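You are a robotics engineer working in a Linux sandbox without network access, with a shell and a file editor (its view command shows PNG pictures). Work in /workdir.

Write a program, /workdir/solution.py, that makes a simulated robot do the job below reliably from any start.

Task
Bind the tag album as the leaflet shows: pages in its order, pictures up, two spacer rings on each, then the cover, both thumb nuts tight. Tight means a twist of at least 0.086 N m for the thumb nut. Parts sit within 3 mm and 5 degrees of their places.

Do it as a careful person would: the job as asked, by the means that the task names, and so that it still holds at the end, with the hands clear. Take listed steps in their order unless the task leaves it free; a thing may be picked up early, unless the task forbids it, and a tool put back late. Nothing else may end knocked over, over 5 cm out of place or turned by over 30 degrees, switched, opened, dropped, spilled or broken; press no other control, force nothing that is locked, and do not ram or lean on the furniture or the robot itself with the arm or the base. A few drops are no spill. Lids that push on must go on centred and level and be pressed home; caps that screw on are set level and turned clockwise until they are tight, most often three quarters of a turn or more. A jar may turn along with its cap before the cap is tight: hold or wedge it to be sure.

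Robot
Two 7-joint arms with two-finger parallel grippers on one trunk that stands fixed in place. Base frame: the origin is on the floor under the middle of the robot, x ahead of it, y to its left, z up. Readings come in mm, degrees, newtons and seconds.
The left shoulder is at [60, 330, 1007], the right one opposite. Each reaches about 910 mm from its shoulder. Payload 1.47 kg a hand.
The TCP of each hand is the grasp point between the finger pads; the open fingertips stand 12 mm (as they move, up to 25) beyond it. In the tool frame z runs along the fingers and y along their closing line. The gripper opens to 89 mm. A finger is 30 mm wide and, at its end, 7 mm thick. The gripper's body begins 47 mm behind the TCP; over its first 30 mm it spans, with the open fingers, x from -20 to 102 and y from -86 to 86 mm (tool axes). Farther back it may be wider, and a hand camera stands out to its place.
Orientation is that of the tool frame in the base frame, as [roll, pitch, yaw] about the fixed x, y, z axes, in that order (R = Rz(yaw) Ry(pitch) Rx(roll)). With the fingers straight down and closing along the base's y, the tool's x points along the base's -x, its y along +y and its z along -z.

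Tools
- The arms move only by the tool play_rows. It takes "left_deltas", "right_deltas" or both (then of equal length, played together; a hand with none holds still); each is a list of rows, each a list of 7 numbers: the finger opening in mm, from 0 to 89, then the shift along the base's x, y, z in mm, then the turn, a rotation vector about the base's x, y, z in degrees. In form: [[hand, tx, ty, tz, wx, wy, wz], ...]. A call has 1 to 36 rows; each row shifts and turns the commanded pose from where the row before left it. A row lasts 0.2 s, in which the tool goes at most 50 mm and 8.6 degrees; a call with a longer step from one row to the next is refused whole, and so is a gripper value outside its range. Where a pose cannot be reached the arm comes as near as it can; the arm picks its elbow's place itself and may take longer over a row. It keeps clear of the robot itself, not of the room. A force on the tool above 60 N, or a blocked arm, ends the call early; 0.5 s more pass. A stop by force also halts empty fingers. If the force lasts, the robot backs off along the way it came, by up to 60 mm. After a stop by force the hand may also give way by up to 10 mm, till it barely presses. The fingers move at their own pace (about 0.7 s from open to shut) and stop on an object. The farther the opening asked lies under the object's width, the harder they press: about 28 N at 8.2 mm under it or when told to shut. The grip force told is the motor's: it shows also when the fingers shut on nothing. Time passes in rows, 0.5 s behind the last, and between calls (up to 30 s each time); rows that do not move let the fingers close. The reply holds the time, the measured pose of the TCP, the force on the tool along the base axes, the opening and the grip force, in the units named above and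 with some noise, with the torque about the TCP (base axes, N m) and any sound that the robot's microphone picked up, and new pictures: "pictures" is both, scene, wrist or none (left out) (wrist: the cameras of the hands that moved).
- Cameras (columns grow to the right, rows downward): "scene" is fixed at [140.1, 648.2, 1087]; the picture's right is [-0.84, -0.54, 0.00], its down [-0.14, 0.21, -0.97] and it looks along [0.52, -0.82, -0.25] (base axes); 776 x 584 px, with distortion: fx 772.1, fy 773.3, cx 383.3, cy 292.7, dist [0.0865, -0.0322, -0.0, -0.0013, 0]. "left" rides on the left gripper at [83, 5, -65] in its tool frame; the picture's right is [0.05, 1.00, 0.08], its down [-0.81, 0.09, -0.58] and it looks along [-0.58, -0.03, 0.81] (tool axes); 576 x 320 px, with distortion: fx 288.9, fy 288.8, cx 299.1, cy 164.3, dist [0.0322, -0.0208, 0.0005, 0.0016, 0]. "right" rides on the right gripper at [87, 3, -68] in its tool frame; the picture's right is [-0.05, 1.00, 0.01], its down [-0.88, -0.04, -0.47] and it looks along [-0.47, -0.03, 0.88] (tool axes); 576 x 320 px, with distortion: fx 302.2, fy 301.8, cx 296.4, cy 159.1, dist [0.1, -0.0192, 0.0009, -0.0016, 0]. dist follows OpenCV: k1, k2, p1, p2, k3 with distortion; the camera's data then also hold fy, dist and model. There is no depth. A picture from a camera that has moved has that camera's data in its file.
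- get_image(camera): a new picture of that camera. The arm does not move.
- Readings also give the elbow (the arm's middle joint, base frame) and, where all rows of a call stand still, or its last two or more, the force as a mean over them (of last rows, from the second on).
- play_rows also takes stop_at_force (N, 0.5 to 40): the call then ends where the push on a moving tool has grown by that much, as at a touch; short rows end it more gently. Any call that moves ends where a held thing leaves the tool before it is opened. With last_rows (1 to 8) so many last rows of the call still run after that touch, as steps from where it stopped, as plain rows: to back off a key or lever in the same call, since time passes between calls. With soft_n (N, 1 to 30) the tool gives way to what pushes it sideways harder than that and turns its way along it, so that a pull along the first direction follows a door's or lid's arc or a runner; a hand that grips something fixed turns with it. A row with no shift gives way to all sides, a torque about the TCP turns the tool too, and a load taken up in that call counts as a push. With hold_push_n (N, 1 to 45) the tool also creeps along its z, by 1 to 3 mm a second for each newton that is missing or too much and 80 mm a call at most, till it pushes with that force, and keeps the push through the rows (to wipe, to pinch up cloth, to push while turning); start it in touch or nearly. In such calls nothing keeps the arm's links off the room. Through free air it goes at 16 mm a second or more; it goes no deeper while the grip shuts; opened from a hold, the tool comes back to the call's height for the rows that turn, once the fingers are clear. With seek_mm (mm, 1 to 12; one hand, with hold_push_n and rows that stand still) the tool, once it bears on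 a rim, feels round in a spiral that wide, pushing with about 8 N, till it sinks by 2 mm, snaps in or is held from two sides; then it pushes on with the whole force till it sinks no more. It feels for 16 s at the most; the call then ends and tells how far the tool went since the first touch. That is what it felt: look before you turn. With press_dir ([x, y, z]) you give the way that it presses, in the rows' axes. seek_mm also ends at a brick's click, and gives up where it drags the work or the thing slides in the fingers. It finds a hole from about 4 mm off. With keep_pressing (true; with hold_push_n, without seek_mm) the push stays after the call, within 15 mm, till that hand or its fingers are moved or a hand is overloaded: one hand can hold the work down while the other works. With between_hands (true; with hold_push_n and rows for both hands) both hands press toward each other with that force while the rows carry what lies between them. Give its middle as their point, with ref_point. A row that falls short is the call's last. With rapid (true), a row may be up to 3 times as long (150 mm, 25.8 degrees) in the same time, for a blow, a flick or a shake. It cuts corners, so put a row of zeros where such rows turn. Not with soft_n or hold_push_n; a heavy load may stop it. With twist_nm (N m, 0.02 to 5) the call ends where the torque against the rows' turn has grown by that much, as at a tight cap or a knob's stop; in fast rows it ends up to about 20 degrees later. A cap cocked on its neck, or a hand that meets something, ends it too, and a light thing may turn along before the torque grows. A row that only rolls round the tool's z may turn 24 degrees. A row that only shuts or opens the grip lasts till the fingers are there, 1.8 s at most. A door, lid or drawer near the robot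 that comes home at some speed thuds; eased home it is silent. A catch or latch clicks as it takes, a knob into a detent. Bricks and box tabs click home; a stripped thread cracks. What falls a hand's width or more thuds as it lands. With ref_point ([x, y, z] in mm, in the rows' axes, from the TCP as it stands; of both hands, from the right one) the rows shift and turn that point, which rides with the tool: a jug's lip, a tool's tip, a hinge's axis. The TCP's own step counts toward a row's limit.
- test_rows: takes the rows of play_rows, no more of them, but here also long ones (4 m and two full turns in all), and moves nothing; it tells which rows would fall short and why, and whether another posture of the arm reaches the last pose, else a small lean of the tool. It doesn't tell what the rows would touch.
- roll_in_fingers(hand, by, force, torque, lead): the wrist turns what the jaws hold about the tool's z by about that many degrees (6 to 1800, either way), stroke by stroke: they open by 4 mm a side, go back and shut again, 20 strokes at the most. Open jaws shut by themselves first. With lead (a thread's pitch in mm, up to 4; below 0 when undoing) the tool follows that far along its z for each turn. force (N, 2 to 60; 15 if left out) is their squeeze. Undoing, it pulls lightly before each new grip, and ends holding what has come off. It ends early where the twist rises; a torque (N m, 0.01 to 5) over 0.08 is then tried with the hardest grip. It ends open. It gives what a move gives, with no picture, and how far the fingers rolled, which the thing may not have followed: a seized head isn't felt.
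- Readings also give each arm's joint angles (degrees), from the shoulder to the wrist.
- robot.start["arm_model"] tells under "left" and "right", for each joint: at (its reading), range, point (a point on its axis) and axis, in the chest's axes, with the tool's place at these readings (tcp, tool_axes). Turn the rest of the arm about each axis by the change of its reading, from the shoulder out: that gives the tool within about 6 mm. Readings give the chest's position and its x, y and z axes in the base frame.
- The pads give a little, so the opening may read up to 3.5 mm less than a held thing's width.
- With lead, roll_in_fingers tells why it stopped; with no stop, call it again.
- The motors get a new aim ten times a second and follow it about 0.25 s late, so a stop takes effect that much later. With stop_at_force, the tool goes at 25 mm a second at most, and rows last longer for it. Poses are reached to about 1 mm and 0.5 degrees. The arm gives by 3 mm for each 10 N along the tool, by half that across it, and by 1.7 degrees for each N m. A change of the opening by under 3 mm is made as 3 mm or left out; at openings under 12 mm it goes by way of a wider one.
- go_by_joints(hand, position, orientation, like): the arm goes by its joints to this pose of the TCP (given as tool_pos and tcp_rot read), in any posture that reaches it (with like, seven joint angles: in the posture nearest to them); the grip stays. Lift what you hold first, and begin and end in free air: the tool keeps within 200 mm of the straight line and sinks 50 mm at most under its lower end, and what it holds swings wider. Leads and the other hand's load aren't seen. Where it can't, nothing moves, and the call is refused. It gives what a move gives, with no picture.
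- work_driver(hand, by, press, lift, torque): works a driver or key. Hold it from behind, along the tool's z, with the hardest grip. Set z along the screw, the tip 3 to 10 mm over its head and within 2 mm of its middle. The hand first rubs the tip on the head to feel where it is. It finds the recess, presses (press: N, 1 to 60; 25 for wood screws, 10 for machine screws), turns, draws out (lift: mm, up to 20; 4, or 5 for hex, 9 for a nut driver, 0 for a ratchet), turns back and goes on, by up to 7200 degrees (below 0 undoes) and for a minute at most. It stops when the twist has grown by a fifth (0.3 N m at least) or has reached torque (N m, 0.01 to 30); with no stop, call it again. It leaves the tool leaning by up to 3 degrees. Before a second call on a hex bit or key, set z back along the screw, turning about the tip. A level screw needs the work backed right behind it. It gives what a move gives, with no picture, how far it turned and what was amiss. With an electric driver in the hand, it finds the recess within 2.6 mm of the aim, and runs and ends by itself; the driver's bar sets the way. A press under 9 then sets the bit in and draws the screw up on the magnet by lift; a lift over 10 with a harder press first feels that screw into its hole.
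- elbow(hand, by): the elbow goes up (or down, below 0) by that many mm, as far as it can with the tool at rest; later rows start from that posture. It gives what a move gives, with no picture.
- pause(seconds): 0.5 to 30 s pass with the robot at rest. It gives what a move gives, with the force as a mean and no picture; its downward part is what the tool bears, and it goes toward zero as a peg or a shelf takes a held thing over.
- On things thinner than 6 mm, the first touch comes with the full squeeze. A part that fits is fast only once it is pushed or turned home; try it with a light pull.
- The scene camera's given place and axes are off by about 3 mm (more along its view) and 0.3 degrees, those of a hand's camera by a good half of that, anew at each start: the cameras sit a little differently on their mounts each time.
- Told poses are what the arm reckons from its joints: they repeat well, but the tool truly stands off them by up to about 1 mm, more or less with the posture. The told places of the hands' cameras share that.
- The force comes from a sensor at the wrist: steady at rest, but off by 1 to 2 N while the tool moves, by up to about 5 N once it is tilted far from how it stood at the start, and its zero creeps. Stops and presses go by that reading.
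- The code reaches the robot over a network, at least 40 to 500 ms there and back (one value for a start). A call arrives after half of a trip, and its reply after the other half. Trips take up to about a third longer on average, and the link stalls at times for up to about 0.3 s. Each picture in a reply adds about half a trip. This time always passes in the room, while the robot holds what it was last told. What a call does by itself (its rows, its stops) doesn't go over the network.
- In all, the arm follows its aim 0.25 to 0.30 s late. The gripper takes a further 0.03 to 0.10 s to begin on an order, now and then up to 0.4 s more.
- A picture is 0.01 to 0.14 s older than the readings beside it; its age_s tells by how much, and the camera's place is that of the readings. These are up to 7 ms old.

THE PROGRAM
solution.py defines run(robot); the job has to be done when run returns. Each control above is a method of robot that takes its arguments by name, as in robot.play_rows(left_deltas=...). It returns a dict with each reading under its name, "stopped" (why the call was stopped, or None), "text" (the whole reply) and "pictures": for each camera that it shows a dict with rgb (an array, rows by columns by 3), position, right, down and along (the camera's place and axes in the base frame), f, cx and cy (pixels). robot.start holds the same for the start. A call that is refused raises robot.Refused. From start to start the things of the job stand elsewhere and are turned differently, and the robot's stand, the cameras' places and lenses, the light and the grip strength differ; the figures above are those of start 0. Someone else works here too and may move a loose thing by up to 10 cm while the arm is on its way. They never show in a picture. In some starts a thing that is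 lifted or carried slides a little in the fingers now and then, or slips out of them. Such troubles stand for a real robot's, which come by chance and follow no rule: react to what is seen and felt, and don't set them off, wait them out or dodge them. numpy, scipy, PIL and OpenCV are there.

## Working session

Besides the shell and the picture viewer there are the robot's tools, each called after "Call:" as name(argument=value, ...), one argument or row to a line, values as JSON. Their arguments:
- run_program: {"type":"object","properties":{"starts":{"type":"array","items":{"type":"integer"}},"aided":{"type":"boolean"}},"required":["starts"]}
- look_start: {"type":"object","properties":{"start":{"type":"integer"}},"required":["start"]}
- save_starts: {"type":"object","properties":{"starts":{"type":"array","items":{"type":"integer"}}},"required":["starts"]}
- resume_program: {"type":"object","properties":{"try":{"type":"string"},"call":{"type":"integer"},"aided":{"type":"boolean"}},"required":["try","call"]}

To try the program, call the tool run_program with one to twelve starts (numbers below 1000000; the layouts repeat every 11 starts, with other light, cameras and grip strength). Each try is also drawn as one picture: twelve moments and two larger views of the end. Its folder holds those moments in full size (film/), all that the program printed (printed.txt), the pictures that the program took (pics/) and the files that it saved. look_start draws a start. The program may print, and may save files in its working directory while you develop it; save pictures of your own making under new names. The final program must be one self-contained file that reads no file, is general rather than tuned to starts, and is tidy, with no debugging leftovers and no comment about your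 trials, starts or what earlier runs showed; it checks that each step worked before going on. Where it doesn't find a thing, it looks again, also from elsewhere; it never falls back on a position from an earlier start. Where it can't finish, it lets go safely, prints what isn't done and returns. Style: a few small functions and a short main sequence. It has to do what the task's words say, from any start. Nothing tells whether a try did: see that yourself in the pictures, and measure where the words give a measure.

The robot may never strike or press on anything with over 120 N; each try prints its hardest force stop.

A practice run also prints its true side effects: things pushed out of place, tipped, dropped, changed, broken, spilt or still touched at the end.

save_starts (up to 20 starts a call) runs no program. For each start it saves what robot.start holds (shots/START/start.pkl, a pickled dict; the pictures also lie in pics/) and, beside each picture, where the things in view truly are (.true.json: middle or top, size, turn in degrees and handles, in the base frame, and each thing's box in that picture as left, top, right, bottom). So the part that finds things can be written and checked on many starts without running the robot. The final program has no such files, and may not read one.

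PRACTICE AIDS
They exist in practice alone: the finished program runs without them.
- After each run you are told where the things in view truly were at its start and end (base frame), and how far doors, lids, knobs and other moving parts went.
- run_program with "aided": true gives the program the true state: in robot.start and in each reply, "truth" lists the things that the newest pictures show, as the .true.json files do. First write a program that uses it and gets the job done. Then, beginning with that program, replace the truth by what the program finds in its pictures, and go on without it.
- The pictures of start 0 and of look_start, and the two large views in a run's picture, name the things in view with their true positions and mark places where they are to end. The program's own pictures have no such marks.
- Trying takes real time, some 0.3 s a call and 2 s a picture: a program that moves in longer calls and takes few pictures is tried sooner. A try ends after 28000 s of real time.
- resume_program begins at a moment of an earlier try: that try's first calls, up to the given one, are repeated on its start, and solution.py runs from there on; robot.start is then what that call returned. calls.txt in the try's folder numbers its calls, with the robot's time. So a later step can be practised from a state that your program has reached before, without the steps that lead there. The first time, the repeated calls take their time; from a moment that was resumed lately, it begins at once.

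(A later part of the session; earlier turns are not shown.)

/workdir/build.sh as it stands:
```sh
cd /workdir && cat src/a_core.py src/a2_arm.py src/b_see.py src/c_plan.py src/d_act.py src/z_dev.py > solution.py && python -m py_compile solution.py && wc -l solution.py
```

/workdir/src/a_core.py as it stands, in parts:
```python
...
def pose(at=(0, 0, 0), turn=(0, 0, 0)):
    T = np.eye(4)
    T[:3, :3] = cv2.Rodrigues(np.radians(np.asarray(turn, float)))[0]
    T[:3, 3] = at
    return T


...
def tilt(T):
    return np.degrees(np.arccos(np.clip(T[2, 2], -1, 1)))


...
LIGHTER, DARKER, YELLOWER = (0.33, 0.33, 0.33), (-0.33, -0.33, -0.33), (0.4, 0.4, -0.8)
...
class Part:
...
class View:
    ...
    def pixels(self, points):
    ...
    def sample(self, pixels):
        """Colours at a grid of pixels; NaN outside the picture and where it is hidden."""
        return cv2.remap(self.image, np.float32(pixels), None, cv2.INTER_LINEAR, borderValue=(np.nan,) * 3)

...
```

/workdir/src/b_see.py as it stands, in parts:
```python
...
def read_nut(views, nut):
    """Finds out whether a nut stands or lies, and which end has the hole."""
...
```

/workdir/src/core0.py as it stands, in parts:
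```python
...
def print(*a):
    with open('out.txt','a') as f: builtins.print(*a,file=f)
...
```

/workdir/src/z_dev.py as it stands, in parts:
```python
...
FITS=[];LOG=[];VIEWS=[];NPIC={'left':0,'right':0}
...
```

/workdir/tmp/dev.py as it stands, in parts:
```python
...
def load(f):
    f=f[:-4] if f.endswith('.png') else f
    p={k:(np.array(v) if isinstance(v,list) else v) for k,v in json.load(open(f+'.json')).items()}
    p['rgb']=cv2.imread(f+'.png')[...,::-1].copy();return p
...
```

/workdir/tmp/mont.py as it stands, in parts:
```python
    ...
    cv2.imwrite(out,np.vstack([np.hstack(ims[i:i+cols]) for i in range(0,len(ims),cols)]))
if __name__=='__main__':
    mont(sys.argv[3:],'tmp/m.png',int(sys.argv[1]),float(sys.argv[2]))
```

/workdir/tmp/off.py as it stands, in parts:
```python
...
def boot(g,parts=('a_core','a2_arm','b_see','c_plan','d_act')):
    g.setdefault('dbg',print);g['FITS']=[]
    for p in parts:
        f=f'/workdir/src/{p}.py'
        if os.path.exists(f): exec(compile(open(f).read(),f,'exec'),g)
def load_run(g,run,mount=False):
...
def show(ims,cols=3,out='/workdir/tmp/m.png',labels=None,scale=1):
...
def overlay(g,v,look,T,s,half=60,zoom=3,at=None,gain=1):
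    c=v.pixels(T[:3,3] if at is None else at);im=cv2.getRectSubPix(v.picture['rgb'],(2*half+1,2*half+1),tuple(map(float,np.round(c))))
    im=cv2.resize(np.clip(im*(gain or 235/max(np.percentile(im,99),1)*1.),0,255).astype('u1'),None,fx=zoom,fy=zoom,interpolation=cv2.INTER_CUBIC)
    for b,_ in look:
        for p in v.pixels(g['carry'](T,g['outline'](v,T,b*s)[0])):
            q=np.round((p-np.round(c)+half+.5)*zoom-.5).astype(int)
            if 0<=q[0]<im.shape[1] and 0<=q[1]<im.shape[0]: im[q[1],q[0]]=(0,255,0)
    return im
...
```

```bash
cd /workdir && cat src/d_act.py src/z_dev.py
```

```text
# ---------------------------------------------------------------- handling

def examine(arm, part, T, grip=None, read=refit):
    """Corrects the pose of a part from close by, with the tool turned as in the pose."""
    body, margin = part.looks[0][0], (6, 6, 0)
    read(arm.study(carry(part.pose, box(body.min(0) - margin, body.max(0) + margin)), T, grip), part)


def see_held(arm, views):
    """Finds how a card sits in the fingers, and blanks out the held part in the views."""
    part = arm.held
    if not part.round:
        part.pose = views[-1].tool @ arm.hold
        refit(views[-1:], part)
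        arm.hold = inv(views[-1].tool) @ part.pose
    for view in views:
        view.hide(carry(view.tool @ arm.hold, part.body * 1.03))


def grasp(bench, arm, part, pick):
    bench.park(but=arm)
    relative = inv(part.pose) @ pick
    examine(arm, part, pick, grip=part.width + 9)
    above = raised(part.pose @ relative, 15)
    arm.settle(above, above[:3, 3])
    short = arm.feel(-15 * UP)
    if short > 2.5:
        bench.bumps.append(carry(arm.tool, hand_points(arm.grip)[[0, 13, 112, 125]]))
        raise Trouble(f"something is in the way beside the {part.name}")
    if short:
        arm.move(raised(arm.aim, 1))
    arm.move(grip=part.width - 10, rest=2)
    arm.held, arm.hold, arm.taken_at = part, inv(arm.tool) @ part.pose, arm.aim
    arm.hold[1, 3] = 0


def take(bench, arm, part, pick):
    grasp(bench, arm, part, pick)
    arm.move(raised(arm.aim, 15), step=5)


def release(arm):
    arm.held = None
    arm.move(grip=arm.width + 9, rest=2)
    arm.rise()


def set_down(arm, put):
    above = raised(put, 12)
    arm.move(*arm.route(above))
    if arm.feel(-16 * UP):
        arm.move(raised(arm.aim, 0.5))
    arm.held.pose = arm.tool @ arm.hold
    release(arm)


def probe(bench, arm, onto, offset):
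    """Lowers the held part over the posts, shifted by the offset; returns how far it stays above the pose."""
    part, hold = arm.held, arm.hold
    hole = np.zeros(3) if part.round else bench.hinge
    above = bench.album @ pose(offset + UP * (ENTRY + 5)) @ onto
    arm.settle(above @ inv(hold), carry(above, hole))
    way, step = {"ring": (8, 1.2), "nut": (6, 0.6)}.get(part.name, (6, 1.2))
    arm.feel(-(ENTRY + way) * bench.album[:3, 2], step)
    if not part.round:
        see_held(arm, [arm.look()])
    short = (carry(inv(bench.album) @ arm.tool @ arm.hold, hole) - carry(onto, hole))[2]
    dbg('THREAD', part.name, offset, round(short, 1))
    return short


def thread(bench, arm, onto):
    """Brings the held part onto the posts, to that pose in the album's frame, feeling round for them if need be."""
    name, near, far = arm.held.name, circles((1.1, 0)), circles((2.1, 0))
    landmarks = np.r_[carry(bench.top[0].pose, box((-25, -23, PAGE), (66, 23, PAGE))), np.repeat(bench.tips, 15, 0)]
    for offsets in (near[::6], np.r_[near[3::6], far[::3]]):
        views = arm.study(landmarks, bench.album @ onto @ inv(arm.hold))
        see_held(arm, views)
        bench.find_posts(views)
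        if name == "nut":
            deep_enough = probe(bench, arm, onto, (4.5, 0, 0)) - 1.7
        else:
            deep_enough = -1.2 if name == "ring" else 1.8
        if any(probe(bench, arm, onto, offset) < deep_enough for offset in (0, *offsets)):
            return
    raise Trouble(f"the {name} does not go onto its post")


def lower_home(bench, arm, place):
    """Takes the held part down the posts as far as the fingers have room, and lets it go."""
    part = arm.held
    part.pose = arm.tool @ arm.hold
    room = bench.relief(part)(arm.tool, np.r_[hand_points(part.width), hand_points(part.width + 9)])
    way = min(room, carry(inv(bench.album @ place), part.corners)[:, 2].min()) - 2
    dbg('lower', room, way, (inv(bench.album @ place) @ part.pose)[:3, 3])
    if way > 1:
        arm.feel(-way * bench.album[:3, 2])
    release(arm)


def hold_album(bench, arm):
    """Presses a hand on the cover's far part, leaning away from the posts, so that the album cannot turn."""
    spot, away = carry(bench.top[0].pose, np.array([-35, 0, COVER]) * bench.size), azimuth(-bench.album[:3, 0])
    leans = [pose(turn=30 * toward(away + 90 + arm.side * by)) @ attitude(away - 25 * arm.side) for by in (20, 40, 60)]
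    arm.move(grip=0)
    arm.press(min((touching(spot, T, 0) for T in leans), key=arm.strain))


def touching(spot, T, opening):
    """The pose of the tool, turned as given, in which its fingertips rest on the spot."""
    points = carry(T, hand_points(opening))
    return pose(spot - points[points[:, 2] < points[:, 2].min() + 0.1].mean(0)) @ T


def start_nut(bench, arm, place):
    """Gives the nut that the hand has set on its post a first turn, and lets it go."""
    pitch, headings = plan_stroke(bench, place, 10)
    arm.move(*(pose(arm.aim[:3, 3]) @ attitude(heading, pitch) for heading in headings[1:]), twist_nm=0.1)
    release(arm)


def tighten(bench, nut, place):
    """Turns the nut on its post clockwise, stroke by stroke, till it is tight; the other hand holds the album."""
    arm, (pitch, headings) = bench.turner, plan_stroke(bench, place, 20)
    grasp(bench, arm, nut, pose(nut.at, UP * headings[0]) @ round_grasp(nut, pitch, 10))
    at = np.r_[arm.aim[:2, 3], (bench.album @ place)[2, 3] + round_grasp(nut, pitch, 10.5 * nut.size)[2, 3]]
    shut, wide = nut.width - 10, nut.width + 7

    def turned(heading):
        return pose(at) @ attitude(heading, pitch)

    def resists(twist):
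        """Takes a new grip and makes a stroke; tells whether the nut has stopped it with that twist (N m)."""
        done = np.argmin([norm(turned(heading) - arm.aim) for heading in headings])
        if done:
            back = [arm.aim, *map(turned, headings[:done:4][::-1]), turned(headings[0])]
            arm.play([(wide, T) for T in back] + [(shut, back[-1])], rapid=True)
        return arm.play([(shut, turned(heading)) for heading in headings[2::2]], rapid=True, twist_nm=twist)

    hold_album(bench, next(other for other in bench.arms if other is not arm))
    strokes = range(int(9 * 360 / np.ptp(headings)))
    if not any(resists(0.1) and (resists(0.16) or resists(0.1)) for _ in strokes):
        raise Trouble("the nut does not get tight")
    release(arm)
    for other in bench.arms:
        other.rise()
    bench.park(but=arm)


def draw_nearer(bench, card, by=30):
    """Draws a card along its rails toward the robot, after any card that lies in its way."""
    arm = bench.nearest(card.at)
    heading = arm.outward(card.at)
    for other in bench.loose_cards:
        ahead, aside, _ = carry(inv(pose(card.at, UP * heading)), other.at)
        if -card.width - by - 25 < ahead < 0 and abs(aside) < 100 and other is not card:
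            draw_nearer(bench, other, by)
    bench.park(but=arm)
    leans = [attitude(heading, pitch) for pitch in range(0, 56, 5)]
    lean = min(leans, key=lambda T: arm.strain(touching(card.at + 80 * UP, T, 45)))
    examine(arm, card, touching(card.at, lean, 45), grip=45)
    pull = -by * toward(rail_heading(card, bench.loose_cards, heading))
    dbg('DRAG', card.name[:2], pull[:2].round())
    arm.press(touching(card.at + UP * card.body[:, 2].max(), lean, 45), pull)
    arm.rise()
    card.pose = pose(pull) @ card.pose
    examine(arm, card, arm.aim)


def ready_card(bench, card, place):
    """Sees to it that a card lies where a hand can take it to the posts, and returns the plan for that."""
    for _ in range(7):
        with suppress(OutOfReach):
            return plan_binding(bench, card, place)
        try:
            arm, pick, put = plan_relay(bench, card)
        except OutOfReach:
            draw_nearer(bench, card)
        else:
            dbg('NUTMOVE relay')
            take(bench, arm, card, pick)
            set_down(arm, put)
            examine(arm, card, put)
    raise Trouble(f"the {card.name} stays out of reach")


def ready_nut(bench, nut, place):
    """Sees to it that a nut stands on its hole on the table, within reach, and returns the plan to take it."""
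    bench.wanted = nut.at
    for _ in range(7):
        arm = bench.nearest(nut.at)
        bench.park(but=arm)
        T = pose(nut.at) @ attitude(arm.outward(nut.at), np.interp(arm.distance(nut.at), (600, 850), (10, 35)))
        examine(arm, nut, T, grip=60, read=read_nut)
        upright = tilt(nut.pose) < 45
        if upright and nut.at[2] < bench.table + 12:
            with suppress(OutOfReach):
                return plan_binding(bench, nut, place)
        try:
            arm, pick, put = plan_nut_move(bench, nut, tip=not upright)
        except OutOfReach:
            arm, pick, put = plan_nut_move(bench, nut, tip=False)
        dbg('NUTMOVE', round(tilt(nut.pose)))
        take(bench, arm, nut, pick)
        set_down(arm, put)
    raise Trouble("a nut does not stay upright")


def let_go(bench):
    """Puts down what the hands hold, unless it is on the posts, and takes them away."""
    for arm in bench.arms:
        if arm.held and not bench.threaded:
            arm.rise()
            set_down(arm, plan_return(bench, arm))
        elif norm(arm.aim - arm.home) > 1:
            release(arm)
    bench.park()


# ---------------------------------------------------------------- the job

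ROUNDS = 10


def steps(size):
    """The parts in the leaflet's order, each with its place in the album."""
    for number, card in enumerate(LEAFLET + ["front cover"]):
        level = COVER + number * PAGE
        yield card, pose(UP * level * size)
        name, above = ("ring", SHEET) if card in LEAFLET else ("nut", COVER + NUT / 2)
        for hole in HOLES:
            yield name, pose((hole + UP * (level + above)) * size)


def choose(bench, name, place):
    """A loose part of that name, made ready to be taken, and the plan for it."""
    parts = [part for part in bench.loose_cards + bench.rings + bench.nuts if part.name == name]
    if not parts:
        raise Trouble(f"no {name} is in sight")
    part, bench.wanted = parts[0], parts[0].at
    return part, {"ring": plan_binding, "nut": ready_nut}.get(name, ready_card)(bench, part, place)


def fetch(bench, name, place):
    """Takes a loose part of that name and threads it on the posts."""
    bench.threaded = None
    part, (arm, pick, put) = choose(bench, name, place)
    onto = inv(bench.album) @ put @ inv(pick) @ part.pose
    take(bench, arm, part, pick)
    thread(bench, arm, onto)
    bench.threaded = arm, put
    bench.rings, bench.nuts = ([other for other in parts if other is not part] for parts in (bench.rings, bench.nuts))
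    (start_nut if name == "nut" else lower_home)(bench, arm, place)


def on_posts(bench, name, place):
    """The part that was last threaded, as close views show it; None if it is not on the posts."""
    part = Part(name, bench.album @ place, bench.size)
    with suppress(NotThere):
        if bench.threaded:
            arm, put = bench.threaded
            examine(arm, part, put)
            return part if apart(part.at, carry(bench.album, place[:3, 3])) < 5 else None


def bind(bench, name, place):
    """Adds a part to the album, going on from where a trouble has left it, and checks how it sits."""
    part = on_posts(bench, name, place)
    if not part:
        fetch(bench, name, place)
        part = on_posts(bench, name, place)
    if part and name == "nut":
        tighten(bench, part, place)
        part = on_posts(bench, name, place)
    if not part:
        raise Trouble(f"the {name} is not on the posts")
    off = inv(bench.album @ place) @ part.pose
    dbg('BOUND', name, off[:3, 3], turn_of(off))
    if norm(off[:3, 3] * (1, 1, 0.7)) > 3 or norm(turn_of(off)) > 3:
        raise Trouble(f"the {name} does not sit in its place")
    if not part.round:
        bench.cards[name], bench.skew = part, turn_of(off)[2]
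    bench.bound.append((name, place))
    bench.threaded = None


def work(bench):
    """Looks over the table, gets the nuts out of the way and binds the parts that are still loose."""
    bench.survey()
    todo = list(steps(bench.size))[len(bench.bound) - 1:]
    if len(bench.bound) == 1:
        for nut in bench.nuts[:2]:
            with suppress(OutOfReach, NotThere):
                ready_nut(bench, nut, todo[-1][1])
    for name, place in todo:
        bind(bench, name, place)


def run(robot):
    bench, names = Bench(robot), [name for name, _ in steps(1)]
    for _ in range(ROUNDS):
        try:
            work(bench)
        except (Trouble, robot.Refused) as trouble:
            print(f"Trouble: {trouble}")
            dbg('TROUBLE', trouble, traceback.format_exc()[-900:])
            bench.duds.append(bench.wanted)
        with suppress(Trouble, robot.Refused):
            let_go(bench)
        if len(bench.bound) > len(names):
            print("The album is bound.")
            return
    print("Not done:", ", ".join(names[len(bench.bound) - 1:]))


# ================================================================ DEV HARNESS
import pickle, builtins, time, traceback, sys
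np.set_printoptions(precision=2,suppress=True,linewidth=220)
FITS=[];LOG=[];VIEWS=[];NPIC={'left':0,'right':0}
def dbg(*a):
    with open('out.txt','a') as f: builtins.print(*a,file=f)
def _stack():
    f=sys._getframe(2);n=[]
    while f and f.f_code.co_name!='run':
        if f.f_code.co_name[0] not in '<_' and f.f_code.co_name not in('move','call'): n.append(f.f_code.co_name)
        f=f.f_back
    return '/'.join(n[::-1][-4:])
class Spy:
    def __init__(s,r): s.r=r;s.start=r.start;s.Refused=r.Refused
    def __getattr__(s,n):
        def call(**k):
            t0=time.time();r=getattr(s.r,n)(**k);t0=time.time()-t0
            h=k.get('hand') or ('left' if 'left_deltas' in k else 'right')
            for c,p in r.get('pictures',{}).items():
                if c in NPIC: NPIC[c]+=1;p['index']=NPIC[c]
            LOG.append(1)
            if h+'_tool_pos' in r:
                ex=[f'{a}: {v}' for a,v in r.items() if not a.startswith(('left_','right_','chest','pictures','stopped')) and 'allow' not in a and a not in('t','text','truth')]
                dbg(' ',len(LOG),h[0],_stack(),'t',r['t'],'rt',round(t0,1),'p',r[h+'_tool_pos'],'F',r[h+'_wrist_force'],r[h+'_wrist_torque'][2],'w',r[h+'_width'],r[h+'_grip_force'],'J',[round(j) for j in r[h+'_joint angles']],('STOP '+r['stopped'][11:70]) if r['stopped'] else '',*['!!'+e for e in ex])
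            if r.get('truth'): s.truth=r['truth']
            return r
        return call
_vi=View.__init__
def _view_init(s,arm,picture):
    _vi(s,arm,picture);s.id=len(VIEWS)
    VIEWS.append(dict(arm=arm,tool=arm.tool,width=arm.width,call=len(LOG),tag=_stack(),truth=arm.reply.get('truth'),picture={k:v for k,v in picture.items() if k!='rgb'}))
View.__init__=_view_init
QUICK=True
_play=Arm.play;STROKES=[]
def _play2(s,path,**k):
    h=lean_and_heading(s.aim)[1];r=_play(s,path,**k)
    if 'twist_nm' in k and 'rapid' in k:
        STROKES.append(f"{k['twist_nm']}@{wrap(h-lean_and_heading(s.aim)[1]):.0f}" if r else '' if k['twist_nm']<.12 else 'slip')
        return r or QUICK and len(STROKES)>1
    return r
Arm.play=_play2
_tighten=tighten
def tighten(*a):
    try: _tighten(*a)
    finally: dbg('TIGHT',*[f'{i}:{s}' for i,s in enumerate(STROKES) if s],len(STROKES));STROKES.clear()
_steps=steps
def steps(size):
    for n,p in _steps(size): yield n,raised(p,5*(QUICK and n=='nut'))
_run=run
def run(robot):
    t=time.time()
    try: _run(Spy(robot))
    except Exception: dbg(traceback.format_exc());builtins.print('CRASH',traceback.format_exc()[-300:])
    dbg('real',time.time()-t,'cpu',time.process_time())
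    pickle.dump(FITS,open('fits.pkl','wb'))
    pickle.dump([dict(v,arm=v['arm'].name,mount_error=v['arm'].mount_error) for v in VIEWS],open('views.pkl','wb'))
```

```bash
cd /workdir && cat tmp/t30.py && cat tmp/t22.py && cat tmp/off.py && cat tmp/sum.py && ls
```

```text
import sys;sys.path.insert(0,'tmp')
from off import *
import warnings;warnings.simplefilter('ignore')
boot(globals());dbg=lambda *a:0
ims=[];L=[]
for run in sorted(sum([glob.glob(f'/workdir/runs/{a}*') for a in sys.argv[1:]],[])):
    arms,V=load_run(globals(),run,True)
    for n,s,T,m,ids in pickle.load(open(f'{run}/fits.pkl','rb')):
        if n!='nut' or len(ids)<2: continue
        p=Part(n,pose(T[:3,3]+np.random.randn(3)*(1,1,2)),s);vs=[V[i] for i in ids]
        try: read_nut(vs,p)
        except Trouble: pass
        T2,m2=FITS[-1][2:4]
        for v in vs: ims.append(overlay(globals(),v,p.looks[:1],T2,1,half=34,zoom=1.5,gain=0))
        L+=[f'{m2:.2f} t{tilt(T2):.0f}',str((T2-T)[:3,3].round().astype(int))]
print(len(ims));show(ims[:160],16,labels=L)
import sys;sys.path.insert(0,'tmp')
from off import *
import warnings;warnings.simplefilter('ignore')
boot(globals())
for st in range(11,22):
    dbg=lambda *a:0
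    b,V,T=bench_of(globals(),st);print('L',st%11,len(b.rings),len(b.nuts));dbg=lambda *a:print(*a[1:])
    for n in LEAFLET+['front cover']:
        try: plan_binding(b,b.cards[n],pose())
        except OutOfReach: pass
"""offline loader: exec the source parts, rebuild the Views of a run"""
import glob,pickle,json,os,sys,time
import numpy as np, cv2
np.set_printoptions(precision=2,suppress=True,linewidth=220)
def boot(g,parts=('a_core','a2_arm','b_see','c_plan','d_act')):
    g.setdefault('dbg',print);g['FITS']=[]
    for p in parts:
        f=f'/workdir/src/{p}.py'
        if os.path.exists(f): exec(compile(open(f).read(),f,'exec'),g)
def load_run(g,run,mount=False):
    run=run if run.startswith('/') else f'/workdir/runs/{run}'
    D=pickle.load(open(f'{run}/views.pkl','rb'))
    class FA(g['Arm']):
        tool=None;width=None
        def __init__(s,n): s.name=n;s.side=1 if n=='left' else -1;s.mount_error=np.eye(4);s.shoulder=np.array([60,330*s.side,1007.])
    arms={n:FA(n) for n in('left','right')}
    files={n:sorted(glob.glob(f'{run}/pics/*_{n}.png'),key=lambda f:int(os.path.basename(f).split('_')[0])) for n in arms}
    V=[]
    for i,d in enumerate(D):
        a=arms[d['arm']];a.tool=d['tool'];a.width=d['width']
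        p=dict(d['picture']);f=files[a.name][p.get('index',0)];p['rgb']=cv2.imread(f)[...,::-1].copy()
        if mount: a.mount_error=d['mount_error']
        v=g['View'](a,p);v.tag=d['tag'];v.id=i;v.truth=d['truth'];v.call=d['call'];v.file=f;v.width=d['width'];V.append(v)
        a.mount=np.linalg.inv(a.tool)@v.told
    return arms,V
def truth(st):
    out={}
    for f in glob.glob(f'/workdir/shots/{st}/pics/*.true.json'):
        for t in json.load(open(f))['things']: out[(t['name'],tuple(np.round(t['centre'])))]=t
    return list(out.values())
def show(ims,cols=3,out='/workdir/tmp/m.png',labels=None,scale=1):
    L=[]
    for k,im in enumerate(ims):
        im=np.nan_to_num(np.asarray(im,'f4'))
        if im.ndim==2: im=np.dstack([im]*3)
        im=np.clip(im,0,255).astype('u1')[...,::-1].copy()
        if scale!=1: im=cv2.resize(im,None,fx=scale,fy=scale,interpolation=cv2.INTER_CUBIC if scale>1 else cv2.INTER_AREA)
        if labels is not None: cv2.putText(im,str(labels[k]),(2,11),0,.4,(0,255,0))
        L.append(im)
    h=max(i.shape[0] for i in L)+2;w=max(i.shape[1] for i in L)+2
    L=[np.pad(i,((0,h-i.shape[0]),(0,w-i.shape[1]),(0,0))) for i in L]
    while len(L)%cols: L.append(L[0]*0)
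    cv2.imwrite(out,np.vstack([np.hstack(L[i:i+cols]) for i in range(0,len(L),cols)]))
def load_st(g,st):
    run=f'010_start{st}' if st<11 else f'012_start{st}'
    arms,V=load_run(g,run);CAL=pickle.load(open('/workdir/tmp/cal.pkl','rb'))
    for a in arms.values(): a.mount_error=CAL[run,a.name]
    T=truth(st%11);s=np.mean([t['size'][0]/(155 if 'page' in t['name'] else 159) for t in T if t['name']!='spacer ring'])
    return arms,V,T,s
def overlay(g,v,look,T,s,half=60,zoom=3,at=None,gain=1):
    c=v.pixels(T[:3,3] if at is None else at);im=cv2.getRectSubPix(v.picture['rgb'],(2*half+1,2*half+1),tuple(map(float,np.round(c))))
    im=cv2.resize(np.clip(im*(gain or 235/max(np.percentile(im,99),1)*1.),0,255).astype('u1'),None,fx=zoom,fy=zoom,interpolation=cv2.INTER_CUBIC)
    for b,_ in look:
        for p in v.pixels(g['carry'](T,g['outline'](v,T,b*s)[0])):
            q=np.round((p-np.round(c)+half+.5)*zoom-.5).astype(int)
            if 0<=q[0]<im.shape[1] and 0<=q[1]<im.shape[0]: im[q[1],q[0]]=(0,255,0)
    return im
def bench_of(g,st):
    arms,V,T,s=load_st(g,st)
    b=g['Bench'].__new__(g['Bench']);A=g['Arm'];g['Arm']=lambda r,n:arms[n];b.__init__(None);g['Arm']=A
    for a in b.arms: a.held=None;a.grip=60
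    b.take_stock([v for v in V if 'survey' in v.tag]);return b,V,T
import sys,re,glob
for r in sorted(sum([glob.glob(f'/workdir/runs/{a}*') for a in sys.argv[1:]],[])):
    o=[];n=0;last=''
    for l in open(r+'/out.txt'):
        w=l.split()
        if l.startswith('THREAD'): n+=1
        elif l.startswith('BOUND'):
            v=[float(x) for x in re.findall(r'-?\d+\.\d*(?:e-?\+?\d+)?',l)]
            o.append(f"{w[1][:2]}{n}"+(f"({v[0]:.1f},{v[1]:.1f},{v[2]:.1f},{v[5]:.1f}°)" if w[1] not in('ring','nut') else f'(z{v[2]:.1f})' if abs(v[2])>1.5 or w[1]=='nut' else ''));n=0
        elif l.startswith(('TROUBLE','TIGHT','real','DRAG','NUTMOVE','SQUARE')): o.append('['+l.strip()[:70]+']')
    print(r.split('/')[-1],'L',int(r.split('start')[-1])%11,*o)
__pycache__
build.sh
pics
runs
shots
solution.py
src
start0
tmp
```

```bash
cd /workdir && sh build.sh && timeout 550 python tmp/t30.py 018 014
```

```text
1276 solution.py
166
```

View /workdir/tmp/m.png

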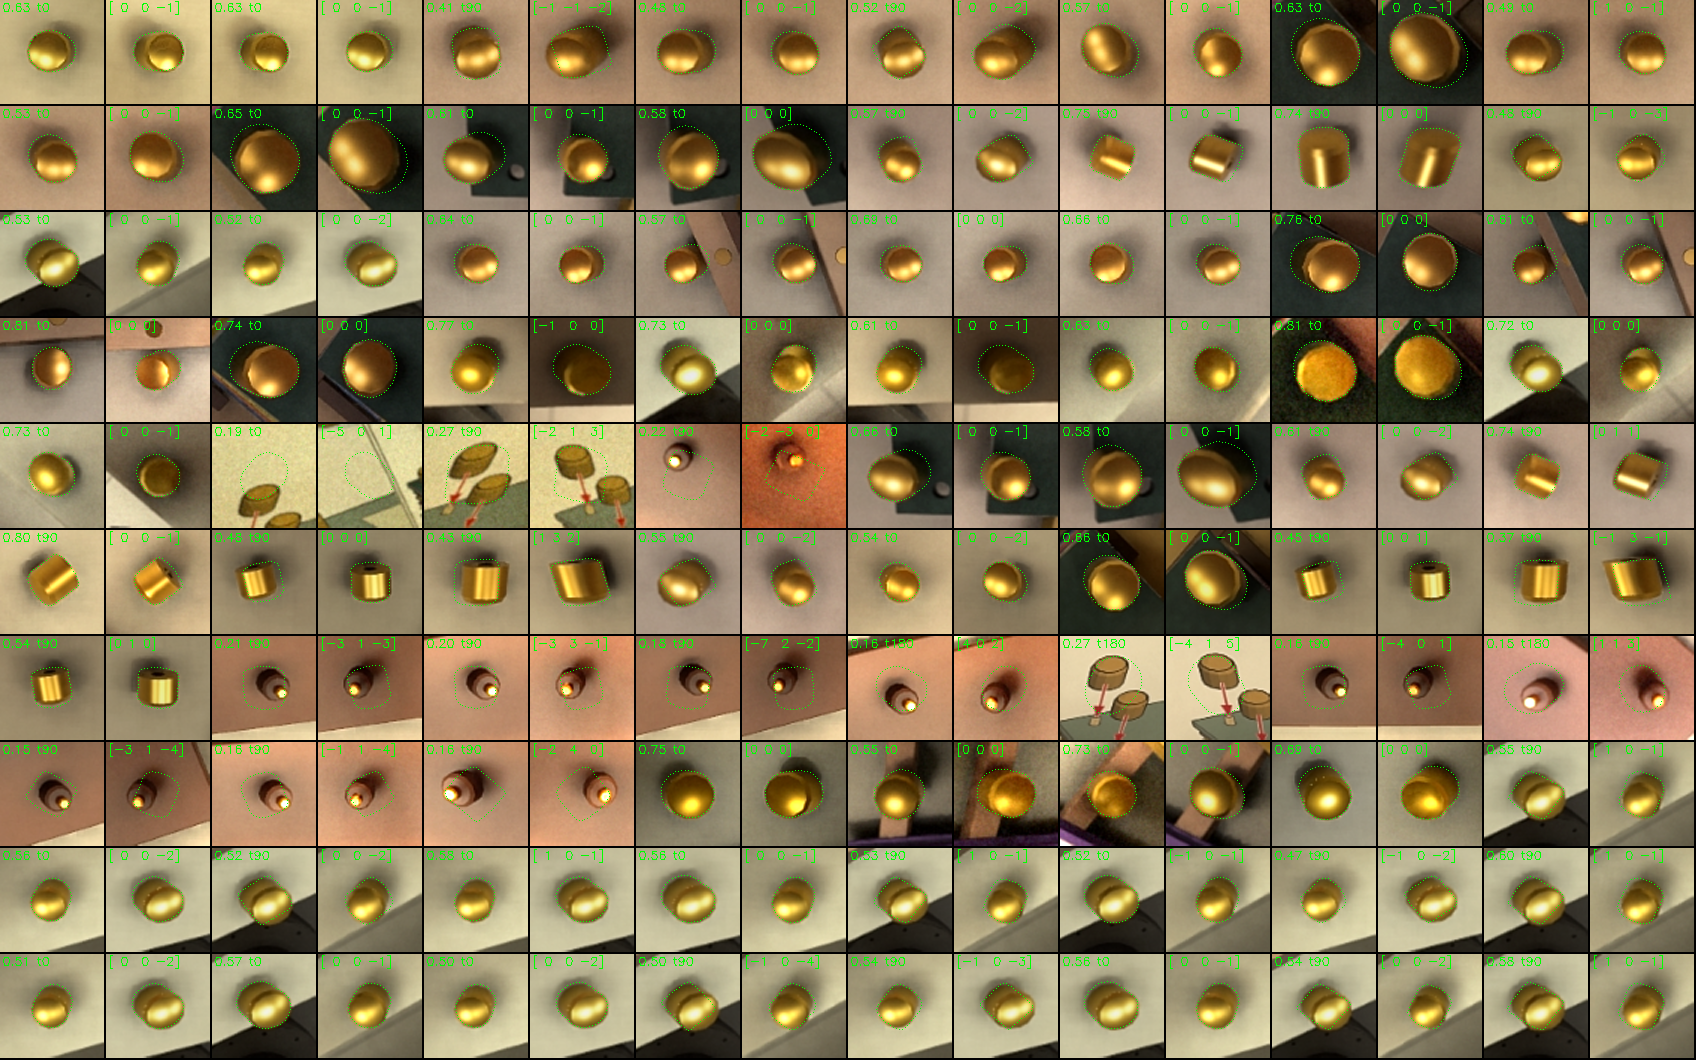

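```bash
cd /workdir && timeout 550 python tmp/t22.py | cut -c1-110
```

```text
L 0 10 2
blue page [750.  69. 756.] right 4.9 [0.  3.2 1.7 2.4] G [ 9. -0. 20.] [25.  0.] 180 post [24. 51. 32.] [ 24. 
orange page [ 631. -462.  755.] right 1.4 [0.  0.  1.4 0. ] G [ 0.  0. 16.] [-0. -0.] 0 post [135.  59.  81.] 
purple page [ 725. -461.  755.] right 0.8 [0.  0.  0.8 0. ] G [ 6. -0. 16.] [ 0. -0.] 0 post [ 44.  74. 104.] 
yellow page [676. 128. 756.] right 2.1 [0.  0.9 1.2 0.6] G [11.  0. 19.] [15.  0.] 180 post [30. 58.  3.] [ 30
red page [616. 174. 756.] right 1.3 [0.  0.3 1.  0. ] G [15.  0. 18.] [10. -0.] 180 post [29. 65.  2.] [ 23.  
front cover [ 807. -459.  751.] right 16.3 [12.7  0.   3.6  0. ] G [12.  2. 22.] [-20.   7.] -3 post [ 5. 76. 
L 1 10 4
blue page [575. 296. 750.] left 1.3 [0.  0.1 1.2 0. ] G [-2. -0. 19.] [-15.  -0.] 0 post [188.  57.  63.] [ 23
orange page [ 576. -280.  747.] right 1.9 [0.  0.6 1.3 0.6] G [-19.   0.  19.] [-20.  -0.] 180 post [190.  57.
purple page [673. 312. 750.] left 1.6 [0.  0.  1.6 0. ] G [ 5. -0. 19.] [-15.   0.] 0 post [103.  65.  75.] [ 
yellow page [754. 315. 750.] left 2.3 [0.  0.  2.3 0. ] G [11.  0. 19.] [-15.   0.] 0 post [28. 77. 81.] [ 27.
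red page [ 668. -309.  750.] right 3.3 [0.1 0.6 2.5 0.6] G [ 4.  0. 20.] [25. -0.] 0 post [ 84.  76. 119.] [23
front cover [ 757. -291.  747.] right 4.3 [0.8 0.  3.4 0. ] G [-11.   2.  21.] [15.  7.] 2 post [ 48.  67. 106
L 2 10 2
blue page [686. 323. 746.] left 1.5 [0.  0.6 0.9 0.6] G [ 7.  0. 20.] [-20.   0.] 0 post [120.  57.  89.] [26.
orange page [ 655. -258.  745.] right 2.9 [0.  0.1 2.8 0. ] G [-25.  -0.  20.] [35.  0.] 0 post [128.  66. 116
purple page [775. 359. 746.] left 10.8 [3.1 6.5 1.2 3.2] G [20. -0. 19.] [-10.   0.] 180 post [ 15.  77. 101.]
yellow page [866. 390. 746.] left 136.5 [69.4 64.8  2.2  3.2] G [-9. -0. 20.] [25.  0.] 0 post [-30.  76.  67.
red page [ 553. -247.  745.] right 5.2 [0.  3.3 1.9 2.4] G [-7.  0. 20.] [-20.  -0.] 180 post [170.  67.  45.]
front cover [ 752. -251.  745.] right 2.6 [0.  0.  2.6 0. ] G [-23.   2.  20.] [20.  7.] 3 post [ 48.  68. 108
L 3 10 2
blue page [601. 383. 756.] left 1.5 [0.  0.  1.4 0. ] G [14.  0. 17.] [ 5. -0.] 180 post [167.  56. 115.] [26.
orange page [676. 420. 756.] left 0.8 [0.  0.  0.8 0. ] G [-10.   0.  18.] [10. -0.] 180 post [111.  58.  77.]
purple page [ 706. -220.  757.] right 11.4 [0.8 6.6 4.  2.4] G [-23.   2.  19.] [30.  7.] 4 post [ 29.  88. 10
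yellow page [ 794. -199.  757.] right 11.3 [1.7 5.9 3.7 2.4] G [-30.   2.  19.] [30.  7.] 4 post [ 27.  68. 10
red page [751. 445. 757.] left 0.6 [0.  0.  0.6 0. ] G [-4. -0. 18.] [10.  0.] 180 post [33. 73. 81.] [28. 76.
front cover [ 885. -201.  756.] right 211.0 [199.5   4.9   6.7   2.4] G [-47.   2.  22.] [25.  7.] 3 post [-65
L 4 10 2
blue page [761. 216. 741.] left 2.6 [0.  0.6 2.  0.6] G [13.  0. 20.] [35.  0.] 180 post [40. 70. 99.] [22. 62
orange page [ 606. -278.  742.] right 1.1 [0.  0.  1.1 0. ] G [ 5.  0. 20.] [-20.  -0.] 180 post [163.  60.  6
purple page [ 690. -305.  742.] right 1.9 [0.  0.  1.9 0. ] G [ 5. -0. 20.] [20. -0.] 0 post [ 87.  67. 106.] 
yellow page [665. 235. 741.] left 4.8 [0.7 0.2 4.  0. ] G [21.  0. 19.] [40. -0.] 180 post [ 25.  97. 126.] [1
red page [581. 261. 741.] left 3.3 [0.7 0.8 1.8 0.6] G [23. -0. 20.] [30. -0.] 180 post [164.  67. 126.] [20. 
front cover [ 786. -364.  742.] right 1.0 [0. 0. 1. 0.] G [-7.  0. 23.] [20.  0.] 0 post [41. 63. 72.] [27. 75
L 5 10 2
blue page [ 562. -367.  754.] right 1.0 [0. 0. 1. 0.] G [ 6.  0. 19.] [-20.   0.] 180 post [190.  62.  54.] [2
orange page [817. 201. 755.] left 95.0 [69.8 21.8  3.4  3.2] G [15. -2. 19.] [25.  7.] -177 post [-28.  87. 10
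purple page [ 753. -387.  754.] right 2.8 [0.3 0.6 1.9 0.6] G [ 5.  0. 17.] [5. 0.] 0 post [ 25.  78. 108.] [2
yellow page [716. 187. 754.] left 15.1 [4.4 8.7 2.  3.2] G [24.  0. 19.] [-15.  -0.] 0 post [15. 88. 60.] [  9
red page [621. 184. 754.] left 4.8 [1.4 0.1 3.2 0. ] G [40. -0. 19.] [40.  0.] 180 post [ 41.  97. 132.] [20. 
front cover [ 658. -396.  753.] right 1.4 [0.  0.  1.4 0. ] G [-11.   0.  22.] [-15.  -0.] 180 post [129.  59.
L 6 10 2
blue page [687. 298. 757.] left 2.7 [0.4 0.7 1.6 0.6] G [21. -0. 20.] [25. -0.] 180 post [175.  39.  78.] [22.
orange page [ 680. -340.  756.] right 2.6 [0.  0.1 2.5 0. ] G [-21.   0.  20.] [25. -0.] 0 post [111.  64. 105
purple page [615. 337. 757.] left 3.4 [0.  0.1 3.3 0. ] G [ 1.  2. 19.] [-20.   7.] -3 post [131.  70.  33.] [
yellow page [767. 252. 757.] left 5.9 [0.1 1.4 4.4 1.4] G [-9.  2. 18.] [-10.   7.] -1 post [27. 75. 57.] [ 25
red page [ 593. -312.  757.] right 1.6 [0.  0.1 1.5 0. ] G [-21.   0.  20.] [25. -0.] 0 post [182.  59. 116.] 
front cover [ 756. -392.  757.] right 3.4 [0.  0.  3.4 0. ] G [ 5.  0. 23.] [35.  0.] 0 post [ 35.  76. 101.] 
L 7 10 3
blue page [ 659. -166.  757.] right 3.1 [0.9 0.6 1.6 0.6] G [-17.   0.  20.] [30. -0.] 0 post [ 30.  94. 128.]
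orange page [748. 365. 754.] left 4.4 [0.  0.  4.4 0. ] G [-20.   0.  19.] [-15.  -0.] 0 post [47. 69. 96.] [ 
purple page [656. 369. 753.] left 2.9 [0.  0.  2.9 0. ] G [-9.  0. 18.] [-10.   0.] 0 post [133.  57.  91.] [ 
yellow page [573. 369. 754.] left 1.0 [0. 0. 1. 0.] G [ 3. -0. 18.] [-10.  -0.] 0 post [219.  46.  92.] [ 28. 
red page [ 575. -160.  756.] left 2.3 [0.  1.5 0.8 1.4] G [ 9.  0. 18.] [10. -0.] 0 post [27. 72. 63.] [ 24.  
front cover [ 738. -173.  756.] right 3.2 [0.  0.  3.2 0. ] G [-25.  -0.  23.] [35.  0.] 0 post [100.  53.  93
L 8 10 2
blue page [ 671. -185.  759.] left 2.1 [0.  0.  2.1 0. ] G [ 6.  0. 20.] [35.  0.] 180 post [25. 50. 56.] [77.
orange page [673. 367. 757.] left 1.0 [0. 0. 1. 0.] G [ 1.  0. 17.] [5. 0.] 180 post [108.  63.  90.] [34. 77.
purple page [547. 388. 757.] left 2.3 [0.  0.  2.3 0. ] G [-5.  0. 17.] [ 5. -0.] 180 post [228.  48. 102.] [3
yellow page [ 582. -224.  756.] right 4.7 [0.5 2.5 1.8 2.4] G [-15.  -0.  19.] [40.  0.] 0 post [181.  66. 125
red page [761. 375. 758.] left 2.2 [0.1 0.6 1.5 0.6] G [-25.   0.  16.] [ 0. -0.] 180 post [27. 77. 98.] [28. 
front cover [ 792. -161.  756.] right 123.5 [63.6 57.6  2.3  2.4] G [-1. -2. 20.] [25. -7.] -3 post [-25.  91.
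L 9 10 2
blue page [ 653. -453.  760.] right 1.1 [0.  0.  1.1 0. ] G [ 0.  0. 17.] [-0. -0.] 0 post [118.  61.  69.] [4
orange page [672. 105. 760.] right 3.9 [0.2 1.7 2.  0.6] G [19.  0. 20.] [-20.   0.] 0 post [ 23.  68. 112.] [
purple page [844. 114. 760.] left 9.6 [1.5 0.  8.1 0. ] G [45.  2. 19.] [40. -7.] 174 post [15. 60. 90.] [33. 
yellow page [ 570. -430.  760.] right 1.0 [0. 0. 1. 0.] G [ 0. -0. 17.] [ 0. -0.] 180 post [200.  51.  64.] [ 
red page [758. 112. 760.] left 5.1 [0.  2.7 2.3 2.4] G [ 3.  0. 19.] [40. -0.] 180 post [55. 59. 93.] [19. 60.
front cover [ 725. -497.  760.] right 1.4 [0.  0.  1.4 0. ] G [18. -0. 20.] [0. 0.] 0 post [33. 76. 79.] [43. 
L 10 10 2
blue page [589. 358. 747.] left 1.6 [0.  0.  1.6 0. ] G [-3.  0. 18.] [-10.  -0.] 0 post [172.  59.  53.] [ 25
orange page [ 748. -181.  747.] right 7.2 [0.6 3.9 2.7 2.4] G [-9.  0. 19.] [40. -0.] 0 post [ 16.  84. 106.] 
purple page [753. 419. 747.] left 2.7 [0.6 0.  2.1 0. ] G [20.  0. 17.] [5. 0.] 180 post [ 22.  78. 100.] [26.
yellow page [ 653. -195.  747.] right 5.6 [0.9 0.6 4.1 0.6] G [-17.   2.  19.] [30.  7.] 4 post [ 66.  82. 109
red page [667. 386. 746.] left 3.2 [0.  0.  3.2 0. ] G [20.  0. 17.] [5. 0.] 180 post [102.  64. 110.] [26. 79
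front cover [ 836. -137.  747.] left 43.7 [35.5  0.   8.2  0. ] G [45.  2. 22.] [40. -7.] 174 post [-22.  49. 
```

```bash
cd /workdir && nproc && ls runs | tr '\n' ' ' && ls runs/*/fits.pkl | wc -l && cat > tmp/t31.py <<'EOF'
import sys;sys.path.insert(0,'tmp')
from off import *
import warnings;warnings.simplefilter('ignore')
from multiprocessing import Pool
boot(globals());dbg=lambda *a:0
cv2.setNumThreads(1)
C=[]
for run in sorted(sum([glob.glob(f'/workdir/runs/{a}*') for a in ('018','014')],[])):
    arms,V=load_run(globals(),run,True)
    for n,s,T,m,ids in pickle.load(open(f'{run}/fits.pkl','rb')):
        if n=='nut' and len(ids)>1: C.append((s,T,[V[i] for i in ids]))
lab=['S']*len(C)
for i in (13,14,39,40,41,42,46,47,48): lab[i]='L'
for i in (33,34,35,*range(49,59)): lab[i]='D'
MODE=None
def edges(view, pixels, normals, polarity, reach):
    steps = np.arange(-reach - 1, reach + 1.1, 0.5)
    profile = view.sample(pixels[:, None] + normals[:, None] * steps[:, None])
    change = (profile[:, :-2] - profile[:, 2:]) / (profile.mean((1, 2), keepdims=True) + 15)
    strength = change @ polarity if polarity else norm(change, axis=2) / 1.7
    if polarity==YELLOWER:
        n=norm(change,axis=2)/1.7
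        ch=lambda d:np.log(view.sample(pixels[:, None] + normals[:, None] * (steps[1:-1, None]+d))+10)@(.5,.5,-1)
        if MODE=='none': strength=n
        if MODE=='chroma': strength=ch(-.5)-ch(.5)
        if MODE=='gate1': strength=n*((ch(-1.5)-ch(1.5))/.1).clip(0,1)
        if MODE=='gate2': strength=n*((ch(-3)-ch(2))/.15).clip(0,1)
        if MODE=='geo': strength=np.sqrt(n*(ch(-.5)-ch(.5)).clip(0))
        if MODE=='geo2': strength=np.sqrt(n*(ch(-2)-ch(2)).clip(0)/2)
        if MODE=='min': strength=np.minimum(n,(ch(-.5)-ch(.5))*3)
    before, here, after, steps = strength[:, :-2], strength[:, 1:-1], strength[:, 2:], steps[2:-2]
    peaks = (here * (here > before) * (here >= after)).clip(0)
    best = np.arange(len(here)), np.argmax(peaks / (1 + (steps / reach) ** 2), axis=1)
    nudge = (after - before)[best] / np.maximum(2 * here - before - after, 1e-6)[best] / 4
    offset = steps[best[1]] + np.nan_to_num(nudge).clip(-0.25, 0.25)
    return pixels + normals * offset[:, None], np.minimum(peaks[best] / 0.08, 1)
def one(a):
    global MODE
    MODE,i=a;np.random.seed(i);s,T,vs=C[i]
    p=Part('nut',pose(T[:3,3]+np.random.randn(3)*(1,1,2)),s)
    try: read_nut(vs,p)
    except Trouble: pass
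    return FITS[-1][2:4]
if __name__=='__main__':
  for mode in sys.argv[1:]:
    with Pool() as P: R=P.map(one,[(mode,i) for i in range(len(C))])
    bad=[i for i,(T,m) in enumerate(R) if lab[i]!='D' and (lab[i]=='S')!=(tilt(T)<45)]
    print(mode,'bad',bad,*[(k,np.percentile([m for (T,m),l in zip(R,lab) if l==k],[0,10,50,100])) for k in 'SLD'])
  ims=[];L=[]
  for (s,T,vs),(T2,m2),l in zip(C,R,lab):
    if l=='D': continue
    for v in vs: ims.append(overlay(globals(),v,Part('nut',T,s).looks[:1],T2,1,half=34,zoom=1.5,gain=0))
    L+=[f'{m2:.2f} t{tilt(T2):.0f}',str((T2-T)[:3,3].round().astype(int))]
  show(ims[:112],16,labels=L)
EOF
time OMP_NUM_THREADS=1 OPENBLAS_NUM_THREADS=1 timeout 570 python tmp/t31.py none chroma gate1 gate2 geo geo2 min
```

```text
2
002_start0 003_start0 003_start3 004_start0 005_start0 006_start0 007_start0 008_start0 009_start0 010_start0 010_start1 010_start10 010_start2 010_start3 010_start4 010_start5 010_start6 010_start7 010_start8 010_start9 011_start3 012_start11 012_start12 012_start13 012_start14 012_start15 012_start16 012_start17 012_start18 012_start19 012_start20 012_start21 013_start1 013_start6 014_start1 014_start2 014_start5 014_start6 015_start6 016_start6 017_start6 018_start10 018_start2 018_start3 018_start5 12
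none bad [] ('S', array([0.65, 0.73, 0.88, 1.  ])) ('L', array([0.67, 0.67, 0.73, 0.87])) ('D', array([0.31, 0.39, 0.47, 0.53]))
chroma bad [2, 12, 17, 23, 26, 28, 66, 67, 74, 76, 77, 80, 81, 82] ('S', array([0.44, 0.47, 0.57, 0.75])) ('L', array([0.46, 0.48, 0.52, 0.66])) ('D', array([0.22, 0.23, 0.3 , 0.41]))
gate1 bad [23] ('S', array([0.65, 0.73, 0.89, 1.  ])) ('L', array([0.69, 0.69, 0.78, 0.9 ])) ('D', array([0.19, 0.23, 0.31, 0.38]))
gate2 bad [] ('S', array([0.65, 0.74, 0.88, 1.  ])) ('L', array([0.68, 0.68, 0.82, 0.89])) ('D', array([0.18, 0.22, 0.31, 0.34]))
geo bad [] ('S', array([0.58, 0.68, 0.79, 0.95])) ('L', array([0.63, 0.64, 0.67, 0.8 ])) ('D', array([0.26, 0.27, 0.33, 0.38]))
geo2 bad [] ('S', array([0.73, 0.75, 0.88, 1.  ])) ('L', array([0.64, 0.68, 0.75, 0.81])) ('D', array([0.22, 0.27, 0.33, 0.38]))
min bad [] ('S', array([0.7 , 0.74, 0.89, 1.  ])) ('L', array([0.7 , 0.7 , 0.81, 0.9 ])) ('D', array([0.3 , 0.32, 0.35, 0.39]))
real	1m35.622s
user	2m48.596s
sys	0m1.716s
```

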